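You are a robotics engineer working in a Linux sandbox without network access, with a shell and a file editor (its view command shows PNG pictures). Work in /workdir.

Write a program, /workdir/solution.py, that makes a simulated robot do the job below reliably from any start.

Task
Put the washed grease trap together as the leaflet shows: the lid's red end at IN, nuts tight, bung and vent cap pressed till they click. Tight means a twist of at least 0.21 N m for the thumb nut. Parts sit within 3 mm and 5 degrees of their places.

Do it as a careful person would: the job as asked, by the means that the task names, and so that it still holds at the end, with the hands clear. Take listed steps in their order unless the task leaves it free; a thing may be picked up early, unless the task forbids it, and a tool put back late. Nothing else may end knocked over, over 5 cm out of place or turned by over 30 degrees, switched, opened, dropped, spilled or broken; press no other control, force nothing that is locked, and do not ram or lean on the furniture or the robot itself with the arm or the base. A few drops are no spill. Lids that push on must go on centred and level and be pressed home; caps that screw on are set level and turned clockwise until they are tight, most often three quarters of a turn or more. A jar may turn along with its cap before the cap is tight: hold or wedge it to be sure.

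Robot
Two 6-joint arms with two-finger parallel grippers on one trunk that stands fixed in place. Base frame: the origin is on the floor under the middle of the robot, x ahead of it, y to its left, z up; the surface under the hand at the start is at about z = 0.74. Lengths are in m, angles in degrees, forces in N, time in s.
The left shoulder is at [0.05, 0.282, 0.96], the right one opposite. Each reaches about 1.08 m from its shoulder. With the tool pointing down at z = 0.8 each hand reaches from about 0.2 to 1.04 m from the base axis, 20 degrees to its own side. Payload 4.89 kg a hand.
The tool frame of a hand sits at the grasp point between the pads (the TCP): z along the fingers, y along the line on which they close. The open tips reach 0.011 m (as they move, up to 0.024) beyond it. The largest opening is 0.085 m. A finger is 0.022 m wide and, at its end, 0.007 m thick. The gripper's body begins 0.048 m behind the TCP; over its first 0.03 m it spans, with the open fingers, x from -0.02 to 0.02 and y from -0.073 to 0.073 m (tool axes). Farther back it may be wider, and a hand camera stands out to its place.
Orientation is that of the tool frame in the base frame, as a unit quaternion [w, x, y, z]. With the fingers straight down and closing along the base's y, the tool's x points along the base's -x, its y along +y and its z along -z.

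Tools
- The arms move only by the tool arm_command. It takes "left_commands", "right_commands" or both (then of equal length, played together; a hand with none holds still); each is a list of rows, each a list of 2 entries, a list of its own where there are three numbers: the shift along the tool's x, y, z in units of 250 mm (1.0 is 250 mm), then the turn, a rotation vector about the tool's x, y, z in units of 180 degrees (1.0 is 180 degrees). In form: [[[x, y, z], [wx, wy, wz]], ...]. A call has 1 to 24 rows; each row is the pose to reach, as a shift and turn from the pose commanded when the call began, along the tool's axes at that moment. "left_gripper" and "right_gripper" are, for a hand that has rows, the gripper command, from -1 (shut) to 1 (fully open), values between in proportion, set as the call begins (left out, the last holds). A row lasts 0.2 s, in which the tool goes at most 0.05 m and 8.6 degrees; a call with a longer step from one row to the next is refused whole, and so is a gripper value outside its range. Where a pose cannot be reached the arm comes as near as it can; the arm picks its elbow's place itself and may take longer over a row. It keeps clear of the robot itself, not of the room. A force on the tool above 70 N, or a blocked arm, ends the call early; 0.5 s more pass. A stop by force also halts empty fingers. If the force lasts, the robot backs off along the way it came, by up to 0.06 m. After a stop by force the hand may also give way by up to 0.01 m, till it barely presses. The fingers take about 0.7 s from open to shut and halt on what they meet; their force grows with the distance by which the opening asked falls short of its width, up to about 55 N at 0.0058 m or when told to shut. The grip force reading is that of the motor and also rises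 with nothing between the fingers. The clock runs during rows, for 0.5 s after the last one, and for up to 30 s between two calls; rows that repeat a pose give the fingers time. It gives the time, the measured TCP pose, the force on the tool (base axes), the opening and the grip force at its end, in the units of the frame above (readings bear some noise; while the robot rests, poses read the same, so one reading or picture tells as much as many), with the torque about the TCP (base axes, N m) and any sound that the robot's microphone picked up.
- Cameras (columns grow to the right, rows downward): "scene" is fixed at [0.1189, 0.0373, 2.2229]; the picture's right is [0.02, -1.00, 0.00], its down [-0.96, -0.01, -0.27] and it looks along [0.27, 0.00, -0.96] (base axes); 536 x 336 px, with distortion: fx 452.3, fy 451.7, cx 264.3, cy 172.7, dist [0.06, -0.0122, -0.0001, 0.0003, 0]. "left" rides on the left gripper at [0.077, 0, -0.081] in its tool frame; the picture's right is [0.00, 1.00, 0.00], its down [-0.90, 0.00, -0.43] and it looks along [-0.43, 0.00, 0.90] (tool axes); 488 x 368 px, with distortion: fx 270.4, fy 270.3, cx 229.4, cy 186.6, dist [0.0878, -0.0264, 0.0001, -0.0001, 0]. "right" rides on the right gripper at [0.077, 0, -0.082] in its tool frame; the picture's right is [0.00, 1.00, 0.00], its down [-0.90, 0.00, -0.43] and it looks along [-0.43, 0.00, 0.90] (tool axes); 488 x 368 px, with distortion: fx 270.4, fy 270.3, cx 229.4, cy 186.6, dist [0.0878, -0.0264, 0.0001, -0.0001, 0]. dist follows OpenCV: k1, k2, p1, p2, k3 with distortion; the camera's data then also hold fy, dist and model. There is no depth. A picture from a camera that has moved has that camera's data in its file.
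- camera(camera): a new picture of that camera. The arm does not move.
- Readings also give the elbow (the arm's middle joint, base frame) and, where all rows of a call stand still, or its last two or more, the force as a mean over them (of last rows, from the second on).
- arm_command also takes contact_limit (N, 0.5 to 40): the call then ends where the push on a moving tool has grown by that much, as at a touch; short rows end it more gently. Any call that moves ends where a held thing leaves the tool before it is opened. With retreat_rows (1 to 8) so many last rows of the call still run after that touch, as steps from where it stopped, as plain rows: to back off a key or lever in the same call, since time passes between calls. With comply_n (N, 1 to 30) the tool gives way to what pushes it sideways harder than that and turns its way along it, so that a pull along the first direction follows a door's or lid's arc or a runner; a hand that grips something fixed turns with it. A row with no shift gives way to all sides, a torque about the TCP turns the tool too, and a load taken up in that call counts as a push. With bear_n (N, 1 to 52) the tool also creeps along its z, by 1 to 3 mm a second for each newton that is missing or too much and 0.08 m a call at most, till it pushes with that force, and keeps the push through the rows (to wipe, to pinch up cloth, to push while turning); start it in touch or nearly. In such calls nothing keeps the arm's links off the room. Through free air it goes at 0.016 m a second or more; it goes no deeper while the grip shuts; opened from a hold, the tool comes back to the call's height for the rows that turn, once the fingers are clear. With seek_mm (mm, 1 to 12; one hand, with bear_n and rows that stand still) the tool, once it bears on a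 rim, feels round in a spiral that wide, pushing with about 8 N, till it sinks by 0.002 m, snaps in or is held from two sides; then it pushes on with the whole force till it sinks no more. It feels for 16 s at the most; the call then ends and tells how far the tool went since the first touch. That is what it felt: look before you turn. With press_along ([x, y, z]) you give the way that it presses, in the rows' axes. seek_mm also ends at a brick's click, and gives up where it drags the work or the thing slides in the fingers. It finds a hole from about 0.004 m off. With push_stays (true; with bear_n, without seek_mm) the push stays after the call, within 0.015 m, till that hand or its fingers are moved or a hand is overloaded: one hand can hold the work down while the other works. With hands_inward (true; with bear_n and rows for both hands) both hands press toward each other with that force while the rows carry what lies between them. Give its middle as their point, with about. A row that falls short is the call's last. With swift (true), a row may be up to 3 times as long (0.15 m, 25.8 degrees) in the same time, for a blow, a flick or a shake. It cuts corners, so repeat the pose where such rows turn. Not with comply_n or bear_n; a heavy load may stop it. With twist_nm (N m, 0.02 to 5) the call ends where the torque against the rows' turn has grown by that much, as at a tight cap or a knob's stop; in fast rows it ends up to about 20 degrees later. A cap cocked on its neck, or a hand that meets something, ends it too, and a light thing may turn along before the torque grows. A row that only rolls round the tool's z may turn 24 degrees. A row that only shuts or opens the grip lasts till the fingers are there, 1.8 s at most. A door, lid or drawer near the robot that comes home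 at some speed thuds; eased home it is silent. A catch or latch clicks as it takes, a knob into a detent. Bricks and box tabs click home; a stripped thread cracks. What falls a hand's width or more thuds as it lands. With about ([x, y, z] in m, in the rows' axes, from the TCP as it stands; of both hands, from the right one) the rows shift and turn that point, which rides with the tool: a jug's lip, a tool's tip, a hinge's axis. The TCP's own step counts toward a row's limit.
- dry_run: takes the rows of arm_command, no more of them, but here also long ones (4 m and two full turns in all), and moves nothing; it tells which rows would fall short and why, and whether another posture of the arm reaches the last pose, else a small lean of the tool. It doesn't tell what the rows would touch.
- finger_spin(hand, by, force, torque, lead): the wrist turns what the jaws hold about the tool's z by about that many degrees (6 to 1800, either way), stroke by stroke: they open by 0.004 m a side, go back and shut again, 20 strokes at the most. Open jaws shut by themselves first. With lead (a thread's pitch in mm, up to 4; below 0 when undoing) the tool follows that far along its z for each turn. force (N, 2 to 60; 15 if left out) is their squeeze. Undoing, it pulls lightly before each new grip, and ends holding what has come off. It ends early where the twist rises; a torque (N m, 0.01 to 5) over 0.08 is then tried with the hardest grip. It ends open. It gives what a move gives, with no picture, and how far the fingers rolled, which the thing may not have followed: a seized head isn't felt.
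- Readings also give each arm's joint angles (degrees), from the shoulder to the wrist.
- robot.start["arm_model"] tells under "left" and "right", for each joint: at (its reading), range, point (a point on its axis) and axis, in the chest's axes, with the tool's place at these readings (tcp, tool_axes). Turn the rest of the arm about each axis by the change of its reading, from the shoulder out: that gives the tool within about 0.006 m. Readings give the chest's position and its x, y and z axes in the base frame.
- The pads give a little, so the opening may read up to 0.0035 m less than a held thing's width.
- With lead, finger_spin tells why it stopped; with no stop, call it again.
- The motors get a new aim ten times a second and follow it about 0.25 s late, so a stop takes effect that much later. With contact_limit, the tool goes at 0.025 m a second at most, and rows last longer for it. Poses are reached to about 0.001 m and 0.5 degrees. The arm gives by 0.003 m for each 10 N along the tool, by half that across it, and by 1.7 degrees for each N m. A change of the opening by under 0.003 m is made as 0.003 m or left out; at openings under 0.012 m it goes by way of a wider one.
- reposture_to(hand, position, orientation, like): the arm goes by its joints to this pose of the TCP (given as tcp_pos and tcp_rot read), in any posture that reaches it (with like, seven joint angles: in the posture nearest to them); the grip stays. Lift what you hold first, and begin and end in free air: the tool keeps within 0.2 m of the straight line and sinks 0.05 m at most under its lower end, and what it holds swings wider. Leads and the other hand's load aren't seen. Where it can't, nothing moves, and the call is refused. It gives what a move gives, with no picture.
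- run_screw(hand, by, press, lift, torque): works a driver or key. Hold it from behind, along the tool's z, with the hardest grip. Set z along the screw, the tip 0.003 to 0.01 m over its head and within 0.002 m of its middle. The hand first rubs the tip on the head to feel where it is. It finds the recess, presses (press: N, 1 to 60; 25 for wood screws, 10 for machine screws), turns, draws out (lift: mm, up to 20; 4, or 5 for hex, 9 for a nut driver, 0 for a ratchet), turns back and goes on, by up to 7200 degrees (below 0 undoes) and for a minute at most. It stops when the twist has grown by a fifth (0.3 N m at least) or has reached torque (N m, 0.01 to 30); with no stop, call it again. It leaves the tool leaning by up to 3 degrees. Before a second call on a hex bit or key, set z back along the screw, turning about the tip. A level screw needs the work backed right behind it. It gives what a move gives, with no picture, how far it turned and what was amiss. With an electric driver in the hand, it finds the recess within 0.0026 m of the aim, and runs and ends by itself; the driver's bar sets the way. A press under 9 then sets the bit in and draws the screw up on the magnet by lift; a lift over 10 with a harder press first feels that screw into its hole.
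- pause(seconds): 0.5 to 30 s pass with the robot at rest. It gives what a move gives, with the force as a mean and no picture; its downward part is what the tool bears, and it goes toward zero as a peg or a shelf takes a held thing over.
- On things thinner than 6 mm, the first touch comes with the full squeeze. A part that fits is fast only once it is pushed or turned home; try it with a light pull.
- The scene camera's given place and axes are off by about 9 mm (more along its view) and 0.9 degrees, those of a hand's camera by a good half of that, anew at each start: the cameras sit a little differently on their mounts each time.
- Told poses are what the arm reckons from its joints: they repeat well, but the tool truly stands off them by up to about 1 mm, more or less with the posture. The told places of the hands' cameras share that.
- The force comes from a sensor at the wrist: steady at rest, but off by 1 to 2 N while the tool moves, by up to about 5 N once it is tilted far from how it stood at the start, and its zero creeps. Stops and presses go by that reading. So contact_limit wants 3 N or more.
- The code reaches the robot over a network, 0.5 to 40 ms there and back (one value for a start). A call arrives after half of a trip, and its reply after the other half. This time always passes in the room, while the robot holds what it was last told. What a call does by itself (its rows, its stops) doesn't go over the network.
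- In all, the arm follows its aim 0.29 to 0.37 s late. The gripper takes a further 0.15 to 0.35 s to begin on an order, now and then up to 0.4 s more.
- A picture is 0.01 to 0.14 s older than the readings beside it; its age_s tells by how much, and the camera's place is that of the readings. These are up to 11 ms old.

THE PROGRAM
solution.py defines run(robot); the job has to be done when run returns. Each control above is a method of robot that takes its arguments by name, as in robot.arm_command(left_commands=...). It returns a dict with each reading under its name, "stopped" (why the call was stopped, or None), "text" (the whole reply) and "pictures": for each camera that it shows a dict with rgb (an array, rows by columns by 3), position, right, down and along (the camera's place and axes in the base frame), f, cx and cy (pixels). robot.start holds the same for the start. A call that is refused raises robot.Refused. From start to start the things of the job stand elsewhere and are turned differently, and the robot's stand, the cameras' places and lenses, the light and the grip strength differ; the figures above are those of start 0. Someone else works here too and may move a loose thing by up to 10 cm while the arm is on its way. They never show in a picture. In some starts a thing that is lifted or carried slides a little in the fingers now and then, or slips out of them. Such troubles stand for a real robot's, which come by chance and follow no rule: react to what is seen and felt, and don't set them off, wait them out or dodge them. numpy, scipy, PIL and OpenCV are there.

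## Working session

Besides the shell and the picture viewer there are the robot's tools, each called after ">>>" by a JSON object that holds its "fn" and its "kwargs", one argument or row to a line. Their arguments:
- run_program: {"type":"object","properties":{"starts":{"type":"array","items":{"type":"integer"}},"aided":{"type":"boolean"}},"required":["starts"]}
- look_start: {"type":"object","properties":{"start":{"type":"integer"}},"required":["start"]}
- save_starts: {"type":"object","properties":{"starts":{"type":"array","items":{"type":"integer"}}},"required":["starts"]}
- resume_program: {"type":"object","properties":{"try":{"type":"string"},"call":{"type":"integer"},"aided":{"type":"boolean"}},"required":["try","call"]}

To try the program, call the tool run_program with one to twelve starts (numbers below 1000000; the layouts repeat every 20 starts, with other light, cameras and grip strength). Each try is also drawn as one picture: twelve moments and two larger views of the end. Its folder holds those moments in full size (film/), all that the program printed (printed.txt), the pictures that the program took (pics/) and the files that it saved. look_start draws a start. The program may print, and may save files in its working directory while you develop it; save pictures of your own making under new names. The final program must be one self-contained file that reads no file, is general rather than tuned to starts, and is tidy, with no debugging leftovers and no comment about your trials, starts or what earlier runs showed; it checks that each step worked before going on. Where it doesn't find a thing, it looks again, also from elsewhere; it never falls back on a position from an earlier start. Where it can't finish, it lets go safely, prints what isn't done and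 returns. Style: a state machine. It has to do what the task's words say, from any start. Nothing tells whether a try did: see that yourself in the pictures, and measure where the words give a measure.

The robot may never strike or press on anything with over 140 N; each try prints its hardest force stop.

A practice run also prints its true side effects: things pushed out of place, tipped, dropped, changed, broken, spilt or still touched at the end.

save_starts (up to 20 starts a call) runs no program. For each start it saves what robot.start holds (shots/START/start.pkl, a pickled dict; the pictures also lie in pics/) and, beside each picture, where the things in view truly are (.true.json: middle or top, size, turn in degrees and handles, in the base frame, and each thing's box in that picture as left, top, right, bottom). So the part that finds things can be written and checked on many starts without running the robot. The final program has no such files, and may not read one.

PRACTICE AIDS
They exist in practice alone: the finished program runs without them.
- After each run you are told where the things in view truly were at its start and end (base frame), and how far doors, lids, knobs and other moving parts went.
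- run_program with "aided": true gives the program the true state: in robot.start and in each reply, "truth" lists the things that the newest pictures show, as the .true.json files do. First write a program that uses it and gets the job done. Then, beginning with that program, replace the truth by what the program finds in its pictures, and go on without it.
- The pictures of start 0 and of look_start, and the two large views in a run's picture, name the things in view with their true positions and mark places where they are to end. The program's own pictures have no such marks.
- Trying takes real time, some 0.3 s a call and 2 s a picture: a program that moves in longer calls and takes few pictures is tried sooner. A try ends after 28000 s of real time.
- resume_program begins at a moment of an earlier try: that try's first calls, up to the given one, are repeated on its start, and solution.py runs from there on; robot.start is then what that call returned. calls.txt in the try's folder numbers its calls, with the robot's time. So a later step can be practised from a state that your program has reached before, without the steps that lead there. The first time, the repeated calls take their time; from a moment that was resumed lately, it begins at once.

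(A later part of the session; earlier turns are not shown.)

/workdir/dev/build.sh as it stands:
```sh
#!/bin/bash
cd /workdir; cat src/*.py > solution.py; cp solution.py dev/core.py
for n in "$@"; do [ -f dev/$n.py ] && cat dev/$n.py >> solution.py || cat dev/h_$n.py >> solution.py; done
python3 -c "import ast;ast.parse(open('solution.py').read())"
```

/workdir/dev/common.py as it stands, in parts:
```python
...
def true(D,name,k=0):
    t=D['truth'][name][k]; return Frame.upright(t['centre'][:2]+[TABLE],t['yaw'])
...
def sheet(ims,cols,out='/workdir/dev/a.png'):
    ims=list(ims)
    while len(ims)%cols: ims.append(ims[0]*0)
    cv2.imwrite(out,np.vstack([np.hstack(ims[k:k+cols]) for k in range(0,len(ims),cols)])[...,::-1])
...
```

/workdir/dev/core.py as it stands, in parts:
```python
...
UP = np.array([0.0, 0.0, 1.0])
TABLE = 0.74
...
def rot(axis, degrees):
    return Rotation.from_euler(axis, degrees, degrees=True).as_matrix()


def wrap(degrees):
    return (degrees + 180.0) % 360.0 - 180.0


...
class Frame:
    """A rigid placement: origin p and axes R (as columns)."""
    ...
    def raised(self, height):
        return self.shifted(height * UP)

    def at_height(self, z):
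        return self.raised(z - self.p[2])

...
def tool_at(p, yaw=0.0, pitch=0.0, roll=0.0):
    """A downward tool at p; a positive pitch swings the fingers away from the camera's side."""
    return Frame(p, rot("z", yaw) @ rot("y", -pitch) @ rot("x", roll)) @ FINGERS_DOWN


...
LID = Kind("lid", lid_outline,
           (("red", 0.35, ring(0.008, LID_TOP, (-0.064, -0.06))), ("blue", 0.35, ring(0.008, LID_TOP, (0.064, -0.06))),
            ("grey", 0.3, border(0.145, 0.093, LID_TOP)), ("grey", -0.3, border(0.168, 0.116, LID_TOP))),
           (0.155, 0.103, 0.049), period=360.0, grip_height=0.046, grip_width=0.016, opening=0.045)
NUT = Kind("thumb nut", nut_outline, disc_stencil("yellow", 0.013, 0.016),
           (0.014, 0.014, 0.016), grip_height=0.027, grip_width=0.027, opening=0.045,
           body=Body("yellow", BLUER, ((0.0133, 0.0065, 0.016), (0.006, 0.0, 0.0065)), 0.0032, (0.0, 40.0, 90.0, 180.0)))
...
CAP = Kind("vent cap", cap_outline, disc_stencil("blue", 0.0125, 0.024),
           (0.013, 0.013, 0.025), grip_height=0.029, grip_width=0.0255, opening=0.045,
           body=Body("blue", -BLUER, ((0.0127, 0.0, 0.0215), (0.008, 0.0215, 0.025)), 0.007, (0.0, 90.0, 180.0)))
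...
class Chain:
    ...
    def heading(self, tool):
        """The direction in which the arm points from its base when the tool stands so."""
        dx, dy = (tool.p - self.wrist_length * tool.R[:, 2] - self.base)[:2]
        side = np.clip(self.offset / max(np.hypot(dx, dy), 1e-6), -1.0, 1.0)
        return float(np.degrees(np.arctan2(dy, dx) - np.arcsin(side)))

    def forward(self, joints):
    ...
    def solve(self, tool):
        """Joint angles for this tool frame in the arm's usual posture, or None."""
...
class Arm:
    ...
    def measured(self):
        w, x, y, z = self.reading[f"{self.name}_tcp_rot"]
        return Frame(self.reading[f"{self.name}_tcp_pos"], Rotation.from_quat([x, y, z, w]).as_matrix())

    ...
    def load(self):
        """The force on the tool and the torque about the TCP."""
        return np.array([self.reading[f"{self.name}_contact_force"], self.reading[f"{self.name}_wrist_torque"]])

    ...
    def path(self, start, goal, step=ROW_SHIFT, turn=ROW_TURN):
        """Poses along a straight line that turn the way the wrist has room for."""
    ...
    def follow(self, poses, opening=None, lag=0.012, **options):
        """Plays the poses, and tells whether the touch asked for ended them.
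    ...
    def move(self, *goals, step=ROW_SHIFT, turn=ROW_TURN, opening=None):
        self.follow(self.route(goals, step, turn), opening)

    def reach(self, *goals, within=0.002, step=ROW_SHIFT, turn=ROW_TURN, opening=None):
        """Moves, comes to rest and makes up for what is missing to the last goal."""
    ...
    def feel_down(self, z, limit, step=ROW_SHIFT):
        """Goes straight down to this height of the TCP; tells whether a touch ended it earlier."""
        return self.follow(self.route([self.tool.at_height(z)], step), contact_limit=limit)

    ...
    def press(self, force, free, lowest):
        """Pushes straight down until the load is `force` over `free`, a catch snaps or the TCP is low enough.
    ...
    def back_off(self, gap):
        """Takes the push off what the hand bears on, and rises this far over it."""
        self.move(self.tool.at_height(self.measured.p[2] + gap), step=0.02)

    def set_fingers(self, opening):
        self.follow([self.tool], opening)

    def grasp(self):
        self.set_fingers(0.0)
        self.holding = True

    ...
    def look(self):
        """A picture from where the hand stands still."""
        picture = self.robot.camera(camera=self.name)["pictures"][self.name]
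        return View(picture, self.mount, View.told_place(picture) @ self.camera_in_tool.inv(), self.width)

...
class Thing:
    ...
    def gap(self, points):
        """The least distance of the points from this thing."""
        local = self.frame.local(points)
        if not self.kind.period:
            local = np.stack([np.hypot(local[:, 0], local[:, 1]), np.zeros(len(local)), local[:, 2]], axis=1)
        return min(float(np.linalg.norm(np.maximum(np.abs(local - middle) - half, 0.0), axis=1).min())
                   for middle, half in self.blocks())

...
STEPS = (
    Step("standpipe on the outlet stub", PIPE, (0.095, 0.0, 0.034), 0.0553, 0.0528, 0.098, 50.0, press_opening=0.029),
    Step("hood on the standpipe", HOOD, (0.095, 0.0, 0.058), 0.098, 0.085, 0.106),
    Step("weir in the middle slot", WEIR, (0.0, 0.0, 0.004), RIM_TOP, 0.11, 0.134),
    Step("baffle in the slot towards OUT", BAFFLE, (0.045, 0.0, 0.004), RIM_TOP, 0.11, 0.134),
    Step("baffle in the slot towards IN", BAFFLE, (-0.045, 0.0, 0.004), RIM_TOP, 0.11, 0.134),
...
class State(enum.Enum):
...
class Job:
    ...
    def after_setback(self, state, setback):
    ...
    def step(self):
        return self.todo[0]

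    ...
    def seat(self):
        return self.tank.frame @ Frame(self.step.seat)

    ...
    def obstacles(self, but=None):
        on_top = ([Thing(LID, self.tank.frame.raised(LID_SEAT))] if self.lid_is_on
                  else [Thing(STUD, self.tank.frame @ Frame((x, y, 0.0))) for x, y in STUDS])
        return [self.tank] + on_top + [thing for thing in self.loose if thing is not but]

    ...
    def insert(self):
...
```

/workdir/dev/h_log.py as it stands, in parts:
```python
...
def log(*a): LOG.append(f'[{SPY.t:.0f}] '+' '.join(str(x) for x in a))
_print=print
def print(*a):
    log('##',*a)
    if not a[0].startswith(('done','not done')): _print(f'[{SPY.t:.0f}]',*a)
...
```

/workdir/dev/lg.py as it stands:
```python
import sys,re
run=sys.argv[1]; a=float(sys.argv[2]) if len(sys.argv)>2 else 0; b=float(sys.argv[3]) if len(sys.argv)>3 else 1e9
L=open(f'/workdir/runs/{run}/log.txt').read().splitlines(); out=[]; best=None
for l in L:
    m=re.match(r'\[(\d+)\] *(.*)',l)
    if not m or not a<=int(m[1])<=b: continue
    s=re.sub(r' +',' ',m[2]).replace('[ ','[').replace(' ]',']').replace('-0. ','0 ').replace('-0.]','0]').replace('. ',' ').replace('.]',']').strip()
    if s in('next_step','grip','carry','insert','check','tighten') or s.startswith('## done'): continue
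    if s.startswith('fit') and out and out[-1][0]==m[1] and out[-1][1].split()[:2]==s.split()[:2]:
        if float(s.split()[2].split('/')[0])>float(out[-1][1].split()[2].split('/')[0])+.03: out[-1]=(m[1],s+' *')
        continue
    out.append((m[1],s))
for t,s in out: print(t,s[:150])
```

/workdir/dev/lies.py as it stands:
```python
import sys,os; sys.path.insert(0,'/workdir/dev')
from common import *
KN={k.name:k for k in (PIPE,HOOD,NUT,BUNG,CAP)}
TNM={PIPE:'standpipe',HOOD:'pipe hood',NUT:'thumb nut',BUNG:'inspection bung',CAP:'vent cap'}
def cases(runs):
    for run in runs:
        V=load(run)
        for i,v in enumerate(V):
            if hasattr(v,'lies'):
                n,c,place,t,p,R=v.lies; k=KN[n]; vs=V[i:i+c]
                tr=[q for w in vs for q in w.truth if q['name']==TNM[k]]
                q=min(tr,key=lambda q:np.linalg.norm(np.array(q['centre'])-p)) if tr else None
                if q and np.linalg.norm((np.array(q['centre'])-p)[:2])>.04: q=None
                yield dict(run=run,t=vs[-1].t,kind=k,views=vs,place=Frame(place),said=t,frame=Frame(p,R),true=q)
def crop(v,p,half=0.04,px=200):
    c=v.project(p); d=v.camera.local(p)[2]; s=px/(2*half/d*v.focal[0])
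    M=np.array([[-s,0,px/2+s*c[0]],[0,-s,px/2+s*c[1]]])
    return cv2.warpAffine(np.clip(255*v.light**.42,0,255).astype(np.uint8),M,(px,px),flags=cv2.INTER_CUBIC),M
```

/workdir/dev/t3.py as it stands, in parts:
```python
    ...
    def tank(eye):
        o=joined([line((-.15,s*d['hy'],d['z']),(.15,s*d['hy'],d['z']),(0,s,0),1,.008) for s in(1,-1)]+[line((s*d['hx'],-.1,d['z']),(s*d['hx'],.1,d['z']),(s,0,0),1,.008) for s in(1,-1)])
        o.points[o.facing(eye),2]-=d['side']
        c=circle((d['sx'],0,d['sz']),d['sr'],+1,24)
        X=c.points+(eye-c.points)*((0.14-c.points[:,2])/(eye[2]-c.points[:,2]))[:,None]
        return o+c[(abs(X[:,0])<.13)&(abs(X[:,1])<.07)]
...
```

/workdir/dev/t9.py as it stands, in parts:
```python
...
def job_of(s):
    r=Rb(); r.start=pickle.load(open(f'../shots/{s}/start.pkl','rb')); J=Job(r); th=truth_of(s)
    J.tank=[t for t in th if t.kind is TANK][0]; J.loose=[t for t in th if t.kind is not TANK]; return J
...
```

```bash
cd /workdir && cat > /tmp/a.py <<'E'
import sys; sys.path.insert(0,'/workdir/dev')
from lies import *
ims=[]
for run,t0 in (('026_start408',1365),('027_start408',135),('026_start415',2090)):
  for v in load(run):
    if v.t>t0:
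        T={t['name']:t for t in v.truth}
        if 'vent cap' in T:
            print(run,round(v.t),v.state,[(T[n]['centre'],T[n]['tilt'],T[n]['yaw'],T[n]['foot_top_z']) for n in('vent cap','grease trap lid') if n in T])
            if v.state=='inspect' and len(ims)<6: ims.append(crop(v,np.array(T['vent cap']['centre']),.03,300)[0])
sheet(ims,3)
E
dev/py /tmp/a.py | cut -c1-200
```

```text
026_start408 1371 carry [([0.471, 0.169, 0.972], 0, -79.0, [0.96, 0.985]), ([0.475, 0.269, 0.905], 0, -93.0, [0.881, 0.93])]
026_start408 1375 insert [([0.471, 0.169, 0.934], 0, -79.0, [0.922, 0.947]), ([0.475, 0.269, 0.905], 0, -93.0, [0.881, 0.93])]
026_start408 1416 inspect [([0.47, 0.168, 0.899], 0, -79.0, [0.886, 0.911]), ([0.475, 0.268, 0.905], 0, -93.0, [0.881, 0.93])]
026_start408 1419 inspect [([0.47, 0.168, 0.899], 0, -79.0, [0.886, 0.911]), ([0.475, 0.268, 0.905], 0, -93.0, [0.881, 0.93])]
026_start408 1454 inspect [([0.47, 0.168, 0.899], 0, -80.0, [0.886, 0.911]), ([0.475, 0.268, 0.905], 0, -93.0, [0.881, 0.93])]
026_start408 1457 inspect [([0.47, 0.168, 0.899], 0, -80.0, [0.886, 0.911]), ([0.475, 0.268, 0.905], 0, -93.0, [0.881, 0.93])]
026_start408 1484 inspect [([0.47, 0.167, 0.899], 0, -80.0, [0.886, 0.911]), ([0.475, 0.267, 0.905], 0, -93.0, [0.881, 0.93])]
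026_start408 1488 inspect [([0.47, 0.167, 0.899], 0, -80.0, [0.886, 0.911]), ([0.475, 0.267, 0.905], 0, -93.0, [0.881, 0.93])]
026_start408 1516 inspect [([0.47, 0.167, 0.899], 0, -81.0, [0.886, 0.911]), ([0.475, 0.267, 0.905], 0, -93.0, [0.881, 0.93])]
026_start408 1519 inspect [([0.47, 0.167, 0.899], 0, -81.0, [0.886, 0.911]), ([0.475, 0.267, 0.905], 0, -93.0, [0.881, 0.93])]
027_start408 138 carry [([0.468, 0.168, 0.973], 0, 176.0, [0.96, 0.985]), ([0.473, 0.268, 0.905], 0, -93.0, [0.881, 0.93])]
027_start408 142 insert [([0.468, 0.168, 0.935], 0, 176.0, [0.923, 0.948]), ([0.473, 0.268, 0.905], 0, -93.0, [0.881, 0.93])]
026_start415 2090 approach [([0.421, 0.43, 0.752], 0, 94.0, [0.74, 0.765]), ([0.634, 0.299, 0.905], 0, 55.0, [0.881, 0.93])]
026_start415 2094 grip [([0.421, 0.43, 0.752], 0, 94.0, [0.74, 0.765]), ([0.634, 0.299, 0.905], 0, 55.0, [0.881, 0.93])]
026_start415 2103 carry [([0.692, 0.381, 0.971], 0, 74.0, [0.958, 0.983]), ([0.634, 0.299, 0.905], 0, 55.0, [0.881, 0.93])]
026_start415 2106 insert [([0.691, 0.381, 0.935], 0, 74.0, [0.922, 0.947]), ([0.634, 0.299, 0.905], 0, 55.0, [0.881, 0.93])]
```

View /workdir/dev/a.png

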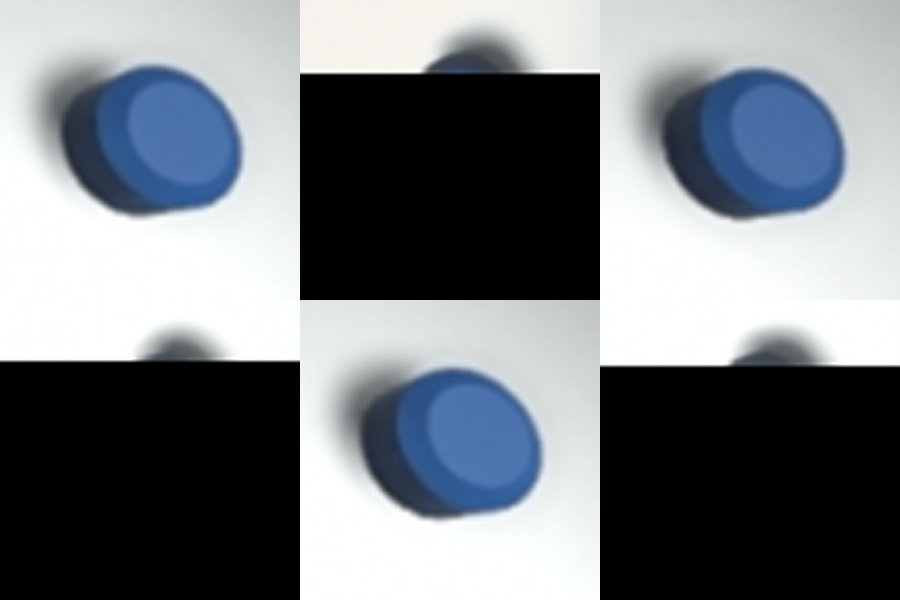

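```bash
cd /workdir && cat > dev/x3.py <<'E'
def machine(J,state,until):
    while state not in until:
        try: state=getattr(J,state.name.lower())()
        except (Setback,J.robot.Refused) as e: print(f'{J.step.kind.name}: {e}'); state=J.after_setback(state,e)
    return state
def go(J):
    J.todo=[s for s in STEPS if s.kind in(LID,CAP) or s.kind is NUT and s.seat[0]>0]
    machine(J,State.FIND_TANK,(State.WITHDRAW,))
    a=J.arm; top=J.tank.frame@Frame(STEPS[-1].seat); yaw0=a.chain.heading(a.tool); rng=np.random.default_rng(1); res=''
    c=top((0,0,CAP.grip_height)); yaw=yaw0
    for k in range(22):
        t=tool_at(c,yaw0); a.reach(t.raised(.03),opening=CAP.opening); a.reach(t,within=.001); free=a.load; a.grasp()
        try: a.follow([t.raised(z) for z in (.004,.008,.012,.016,.02)],lag=np.inf)
        except Setback as e: log('pull',e)
        a.reach(t.raised(.005)); w=a.width
        ang=rng.uniform(0,360); d=rng.choice([0,.001,.002,.003]); turn=rng.uniform(-25,25)
        u=tool_at(c+J.tank.frame.R@rot('z',ang)[:,0]*d,yaw0+turn)
        a.reach(u.raised(.005)); side=(a.load-free)[0]@J.tank.frame.R; a.sounds=''
        a.feel_down(u.p[2]-.006,4.); a.press(8.,free,u.p[2]-.006); a.back_off(0.); a.set_fingers(CAP.opening); a.move(u.raised(.04)); early='snap' in a.sounds
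        f=tool_at(top.at_height(TABLE+.170).p+.0245*UP,yaw0); a.reach(f.raised(.012),opening=0.); free=a.load
        a.feel_down(f.p[2]-.006,4.); z0=a.measured.p[2]; a.press(40.,free,f.p[2]-.006); F=(a.load-free)[0][2]; z1=a.measured.p[2]; a.back_off(.03)
        a.look(); T={t['name']:t for t in SPY.truth}; q=T.get('vent cap',{}); l=T.get('grease trap lid',{})
        log('TRIAL',k,'snap' in a.sounds,early,f'd {d*1e3:.0f} ang {ang:.0f} side {side[:2]} w {w*1e3:.0f} F {F:.0f} z {(z0-TABLE)*1e3:.1f} {(z1-TABLE)*1e3:.1f}',q.get('centre'),q.get('tilt'),wrap(q.get('yaw',0)-l.get('yaw',0)))
        res+='+' if 'snap' in a.sounds else '-'
    _print(res)
E
dev/build.sh log res x3
```

```text
(no output)
```

>>> {"fn": "run_program", "kwargs": {
  "starts": [408,414],
  "aided": true
}}

```text
start 408: the program ran to its end; ended at 1394 s after 861 calls; force stops 0; side effects: none; picture: runs/028_start408/film.png
truly, at the start (base frame, m): grease trap tank middle [0.473, 0.267, 0.819], turned -93.0 degrees; baffle plate middle [0.549, -0.168, 0.811], turned -111.0 degrees; weir plate middle [0.564, -0.129, 0.811], turned -111.0 degrees; baffle plate middle [0.535, -0.206, 0.811], turned -111.0 degrees; scrap basket middle [0.491, 0.005, 0.787], turned 104.0 degrees; standpipe middle [0.338, -0.206, 0.772], turned 87.0 degrees; pipe hood middle [0.286, -0.107, 0.764], turned -4.0 degrees; grease trap lid middle [0.393, 0.603, 0.764], turned 1.0 degrees; thumb nut middle [0.271, 0.388, 0.748], turned 153.0 degrees; thumb nut middle [0.321, 0.218, 0.748], turned 27.0 degrees; thumb nut middle [0.254, 0.267, 0.748], turned 180.0 degrees; thumb nut middle [0.319, 0.159, 0.748], turned -178.0 degrees; inspection bung middle [0.286, 0.1, 0.75], turned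 82.0 degrees; vent cap middle [0.239, 0.163, 0.752], turned -166.0 degrees; baffle holder middle [0.55, -0.167, 0.758], turned -111.0 degrees; grease trap leaflet middle [0.733, 0.19, 0.873], turned -85.0 degrees
truly, at the end (base frame, m): grease trap tank middle [0.472, 0.266, 0.819], turned -93.0 degrees; baffle plate middle [0.549, -0.168, 0.811], turned -111.0 degrees; weir plate middle [0.564, -0.129, 0.811], turned -111.0 degrees; baffle plate middle [0.535, -0.206, 0.811], turned -111.0 degrees; scrap basket middle [0.491, 0.005, 0.787], turned 104.0 degrees; standpipe middle [0.338, -0.206, 0.772], turned 87.0 degrees; pipe hood middle [0.286, -0.107, 0.764], turned -4.0 degrees; grease trap lid middle [0.471, 0.266, 0.905], turned -93.0 degrees; thumb nut middle [0.372, 0.161, 0.893], turned 131.0 degrees; thumb nut middle [0.321, 0.218, 0.748], turned 27.0 degrees; thumb nut middle [0.559, 0.151, 0.893], turned 136.0 degrees; thumb nut middle [0.319, 0.159, 0.748], turned -178.0 degrees; inspection bung middle [0.286, 0.1, 0.75], turned 82.0 degrees; vent cap middle [0.465, 0.166, 0.898], turned 133.0 degrees; grease trap leaflet middle [0.733, 0.19, 0.873], turned -85.0 degrees; baffle holder middle [0.55, -0.167, 0.758], turned -111.0 degrees
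[636] vent cap: it has not clicked
[670] vent cap: it has not clicked
[698] vent cap: it has not clicked
[728] vent cap: it has not clicked
[757] vent cap: it has not clicked
[786] vent cap: it has not clicked
[814] vent cap: it has not clicked
[843] vent cap: it has not clicked
++++++++++++++++++++++

start 414: the program ran to its end; ended at 1498 s after 822 calls; force stops 0; side effects: none; picture: runs/028_start414/film.png
truly, at the start (base frame, m): grease trap tank middle [0.496, 0.183, 0.819], turned -91.0 degrees; baffle plate middle [0.547, -0.231, 0.811], turned -67.0 degrees; weir plate middle [0.531, -0.192, 0.811], turned -67.0 degrees; baffle plate middle [0.563, -0.268, 0.811], turned -67.0 degrees; scrap basket middle [0.548, -0.072, 0.787], turned -107.0 degrees; standpipe middle [0.414, -0.063, 0.772], turned -61.0 degrees; pipe hood middle [0.355, -0.151, 0.764], turned -169.0 degrees; grease trap lid middle [0.501, 0.517, 0.764], turned 6.0 degrees; thumb nut middle [0.349, 0.356, 0.748], turned -78.0 degrees; thumb nut middle [0.354, 0.296, 0.748], turned 74.0 degrees; thumb nut middle [0.341, 0.207, 0.748], turned -163.0 degrees; thumb nut middle [0.28, 0.164, 0.748], turned 102.0 degrees; inspection bung middle [0.33, 0.079, 0.75], turned 99.0 degrees; vent cap middle [0.296, -0.062, 0.752], turned 133.0 degrees; grease trap leaflet middle [0.765, 0.133, 0.873], turned -87.0 degrees; baffle holder middle [0.546, -0.229, 0.758], turned -67.0 degrees
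truly, at the end (base frame, m): grease trap tank middle [0.485, 0.197, 0.819], turned -93.0 degrees; baffle plate middle [0.547, -0.231, 0.811], turned -67.0 degrees; weir plate middle [0.531, -0.192, 0.811], turned -67.0 degrees; baffle plate middle [0.563, -0.268, 0.811], turned -67.0 degrees; scrap basket middle [0.548, -0.072, 0.787], turned -107.0 degrees; standpipe middle [0.414, -0.063, 0.772], turned -61.0 degrees; pipe hood middle [0.355, -0.151, 0.764], turned -169.0 degrees; grease trap lid middle [0.485, 0.198, 0.905], turned -94.0 degrees; thumb nut middle [0.349, 0.356, 0.748], turned -78.0 degrees; thumb nut middle [0.385, 0.093, 0.893], turned 95.0 degrees; thumb nut middle [0.341, 0.207, 0.748], turned -163.0 degrees; thumb nut middle [0.572, 0.082, 0.893], turned 94.0 degrees; inspection bung middle [0.328, 0.081, 0.75], turned 104.0 degrees; vent cap middle [0.377, 0.075, 0.752], turned 54.0 degrees; grease trap leaflet middle [0.765, 0.133, 0.873], turned -87.0 degrees; baffle holder middle [0.546, -0.229, 0.758], turned -67.0 degrees
[593] vent cap: it slipped out of the fingers
[634] vent cap: neither hand can take it there
[682] vent cap: neither hand can take it there
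[761] vent cap: neither hand can take it there
[807] vent cap: neither hand can take it there
[856] vent cap: neither hand can take it there
[903] vent cap: neither hand can take it there
[973] vent cap: neither hand can take it there
----------------------
```

```bash
cd /workdir && python3 dev/lg.py 028_start408 560 640 | cut -c1-150; grep TRIAL runs/028_start408/log.txt | sed -E 's/ +/ /g' | cut -c1-130 | head -12; python3 dev/lg.py 028_start414 560 640 | cut -c1-190
```

```text
561 spin 202.0 the twist at the wrist rose to the torque asked for [110.8 -95.6 175.8] F=[0.6 -0.4 0.3] T=[5.5 11.3 0]
572 feel True [110 -93.7 185.3] F=[0.2 -0.2 0.8] T=[2.8 4.1 2] aim 179.2
574 press 4.0 [110 -93.8 185.3] F=[0.9 -0.7 5.1] T=[3 0.1 0]
575 approach vent cap clicked on
575 plan right yaw 60 pitch 0.0 cost 6
586 fit cap 0.92/50 d=[0.8 -0.6 0] 0.0 err [-1.7 -1.6 -0.5]
592 fit cap 0.69/50 d=[0 0.2 0] 0.0 err [-1.9 -1.5 -0.5]
601 fit cap 1.00/28 d=[1.2 -1 -1.2] 0.0 err [-2 -1.1 1.6]
601 fit lid 0.73/120 d=[0.9 -0.7 0] -0.2 err [-1.5 -2 0] 0.0
604 feel False [99.7 -1.4 211.1] F=[0.1 -0.4 0.3] T=[5.9 2.3 2] aim 211.6
604 fit cap 1.00/28 d=[0.2 -0.2 -0.3] 0.0 err [-2.4 -1.7 1.4]
611 feel False [99.5 -1.2 183.5] F=[0.5 -0.6 0.6] T=[10.4 11.6 1] aim 182.9
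612 feel True [99.4 -1.1 175.8] F=[-0.2 -0.8 1.3] T=[14.9 2.8 0] aim 163.9
616 press 20.0 [99 -0.8 175.4] F=[0.2 -1.7 20.7] T=[8.9 2.5 0]
624 feel True [99.9 -0.4 195.6] F=[0.6 -0.3 2] T=[6.6 8.4 2] aim 188.2
635 press 50.0 [100.2 -0.4 195.2] F=[0.5 -1.8 51.2] T=[-9.7 -5.5 0]
636 ## vent cap: it has not clicked
636 recover
637 inspect
[871] TRIAL 0 True False d 3 ang 184 side [10.6 -0.3] w 26 F 23 z 195.7 194.2 [0.467, 0.167, 0.898] 0 -109.0
[899] TRIAL 1 True False d 3 ang 342 side [-10.5 1.1] w 26 F 23 z 195.6 194.2 [0.466, 0.165, 0.898] 0 -118.0
[922] TRIAL 2 True False d 1 ang 152 side [ 4. -0.4] w 26 F 23 z 195.5 194.1 [0.466, 0.165, 0.898] 0 -122.0
[948] TRIAL 3 True False d 3 ang 198 side [10.6 2.7] w 26 F 22 z 195.7 194.3 [0.464, 0.168, 0.898] 0 -146.0
[972] TRIAL 4 True False d 3 ang 271 side [-2.1 2.6] w 25 F 22 z 195.5 194.2 [0.465, 0.167, 0.898] 0 -155.0
[994] TRIAL 5 True False d 2 ang 284 side [-2.3 1.6] w 26 F 22 z 195.4 194.3 [0.465, 0.166, 0.898] 0 -165.0
[1022] TRIAL 6 True False d 3 ang 163 side [10.3 -4.5] w 25 F 22 z 195.6 194.2 [0.466, 0.167, 0.898] 0 -171.0
[1046] TRIAL 7 True False d 0 ang 73 side [1. 0.2] w 26 F 22 z 195.5 194.3 [0.466, 0.167, 0.898] 0 179.0
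[1069] TRIAL 8 True False d 0 ang 270 side [0.1 0.2] w 26 F 23 z 195.6 194.2 [0.466, 0.167, 0.898] 0 177.0
[1094] TRIAL 9 True False d 1 ang 353 side [-5.2 -3.3] w 26 F 23 z 195.7 194.2 [0.467, 0.167, 0.898] 0 -159.0
[1117] TRIAL 10 True False d 1 ang 261 side [-0.6 0.4] w 26 F 22 z 195.6 194.1 [0.466, 0.167, 0.898] 0 -170.0
[1141] TRIAL 11 True False d 2 ang 58 side [-5.7 -8. ] w 26 F 23 z 195.5 194.1 [0.468, 0.166, 0.898] 0 -145.0
569 feel True [110.3 -93.8 185.2] F=[0.6 -0.3 1.2] T=[6.6 11.2 3] aim 179.2
571 press 4.0 [110.3 -93.8 185.2] F=[1.3 -0.8 5.5] T=[3.7 8.1 4]
572 approach vent cap clicked on
572 plan right yaw 45 pitch 0.0 cost 6
584 fit cap 0.88/50 d=[0.2 -1.2 0] 0.0 err [0.2 -1.1 -0.5]
588 fit cap 0.57/50 d=[-0.1 0.3 0] 0.0 err [0.1 -0.8 -0.5]
593 STOP stopped in row 15 (right hand): the held thing left the tool; the commanded pose is now the measured one thud
593 ## vent cap: it slipped out of the fingers
593 recover
594 survey
604 stock [('vent ', 376, 74)]
604 examine
634 lies vent cap 0.0 0.85/148 at [376.8 75.2 740] yaw 0 views 3 err [-0.2 0.2] true tilt 0 z 0.752
634 examine
634 approach vent cap clicked on
634 ## vent cap: neither hand can take it there
634 recover
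637 survey
```

```bash
cd /workdir
cat > /tmp/a.py <<'E'
import sys,os; sys.path.insert(0,'/workdir/dev'); os.chdir('/workdir/dev')
from t9 import *
def links(arm,tool):
    j=arm.chain.solve(tool)
    if j is None: return None
    _,p,ax=arm.chain.forward(j); wrist=tool.p-arm.chain.wrist_length*tool.R[:,2]
    return np.vstack([np.linspace(p[2],p[3],12),np.linspace(p[3],p[4],5),np.linspace(p[4],wrist,4)]),j
ev=[(8,'left',(.289,-.107,.775),90,-60,'BLOCK'),(8,'right',(.2715,.389,.765),-90,-50,'BLOCK?'),(8,'right',(.322,.328,.765),60,40,'put?'),(8,'right',(.286,.1015,.765),-90,-60,'BLOCK'),
(8,'right',(.239,.164,.765),90,40,'ok'),(8,'right',(.292,.382,.765),-90,-50,'ok'),(8,'right',(.292,.382,.765),-89,-50,'noclose'),(8,'right',(.328,-.011,.765),-56,-50,'ok'),(8,'right',(.292,.385,.765),60,40,'ok'),
(15,'right',(.4025,-.066,.79),30,40,'ok'),(15,'right',(.502,.433,.77),-150,-50,'BLOCK'),(15,'left',(.502,.433,.775),-150,-60,'met'),(15,'left',(.484,.361,.775),-150,-60,'ok'),(15,'left',(.421,.430,.765),-120,-60,'ok'),
(19,'right',(.247,.085,.77),90,-60,'ok'),(19,'right',(.251,.365,.765),-90,-50,'BLOCK')]
for s,h,p,y,pi,what in ev:
    J=job_of(s); a=J.arms[h=='right']; t=tool_at(p,y,pi); r=links(a,t)
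    if r is None: print(s,h,what,'no ik'); continue
    L,j=r; g=sorted((round(1e3*(th.gap(L)-.04)),th.kind.name) for th in J.obstacles())[:1]
    print(s,h,what,'table',round(1e3*(L[:,2].min()-.04-TABLE)),g,'at',L[L[:,2].argmin()],'j',j.round())
j=json.load(open('../shots/8/pics/000_scene.true.json')); j=j if isinstance(j,list) else j['things']
print([t for t in j if 'leaf' in t['name'] or 'tank' in t['name']]); print([t['name'] for t in j])
E
dev/py /tmp/a.py
```

```text
8 left BLOCK table 46 [(21, 'vent cap')] at [0.23 0.14 0.83] j [ 34.  53. 133. 231.  44. 144.]
8 right BLOCK? table 69 [(9, 'tank')] at [0.35 0.08 0.85] j [ 60.  59.  88. 193.  67. 159.]
8 right put? table 106 [(28, 'tank')] at [0.32 0.06 0.89] j [ 61.  53.  95. 187.  91.   1.]
8 right BLOCK table 37 [(5, 'standpipe')] at [ 0.3  -0.25  0.82] j [ 34.  55. 134. 233.  44. 143.]
8 right ok table 116 [(68, 'hood')] at [ 0.28 -0.14  0.9 ] j [ 51.  41. 127. 201.  66. -32.]
8 right ok table 70 [(9, 'tank')] at [0.36 0.07 0.85] j [ 58.  59.  89. 193.  66. 158.]
8 right noclose table 70 [(8, 'tank')] at [0.36 0.07 0.85] j [ 57.  59.  88. 192.  65. 157.]
8 right ok table 141 [(14, 'baffle')] at [ 0.43 -0.16  0.92] j [ 17.  31. 132. 143.  43.  65.]
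8 right ok table 106 [(24, 'tank')] at [0.3  0.13 0.89] j [ 66.  57.  85. 182.  94.   4.]
15 right ok table 131 [(179, 'standpipe')] at [ 0.27 -0.29  0.91] j [ 30.  36. 145. 221.  90.   0.]
15 right BLOCK table 74 [(9, 'tank')] at [0.42 0.22 0.85] j [  60.   74.   51.  171.  113. -159.]
15 left met table 31 [(95, 'thumb nut')] at [0.27 0.32 0.81] j [ -10.   63.  146.  267.  108. -169.]
15 left ok table 35 [(105, 'thumb nut')] at [0.24 0.26 0.81] j [   7.   61.  145.  260.  121. -160.]
15 left ok table 52 [(104, 'tank')] at [0.23 0.26 0.83] j [   8.   58.  147.  238.  143. -129.]
19 right ok table 111 [(43, 'tank')] at [0.25 0.29 0.89] j [ 65.  56.  69.  67. 112. -13.]
19 right BLOCK table 69 [(-26, 'stud')] at [0.33 0.06 0.85] j [ 60.  57.  94. 197.  68. 160.]
[{'name': 'grease trap tank', 'centre': [0.473, 0.267, 0.819], 'size': [0.34, 0.206, 0.158], 'yaw': -93.0, 'tilt': 0, 'foot_top_z': [0.74, 0.898], 'box': [147, 99, 262, 190]}, {'name': 'grease trap leaflet', 'centre': [0.733, 0.19, 0.873], 'size': [0.42, 0.193, 0.265], 'yaw': -85.0, 'tilt': 0, 'foot_top_z': [0.74, 1.005], 'box': [184, 29, 318, 127]}]
['grease trap tank', 'baffle plate', 'weir plate', 'baffle plate', 'scrap basket', 'standpipe', 'pipe hood', 'grease trap lid', 'thumb nut', 'thumb nut', 'thumb nut', 'thumb nut', 'inspection bung', 'vent cap', 'baffle holder', 'grease trap leaflet']
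```

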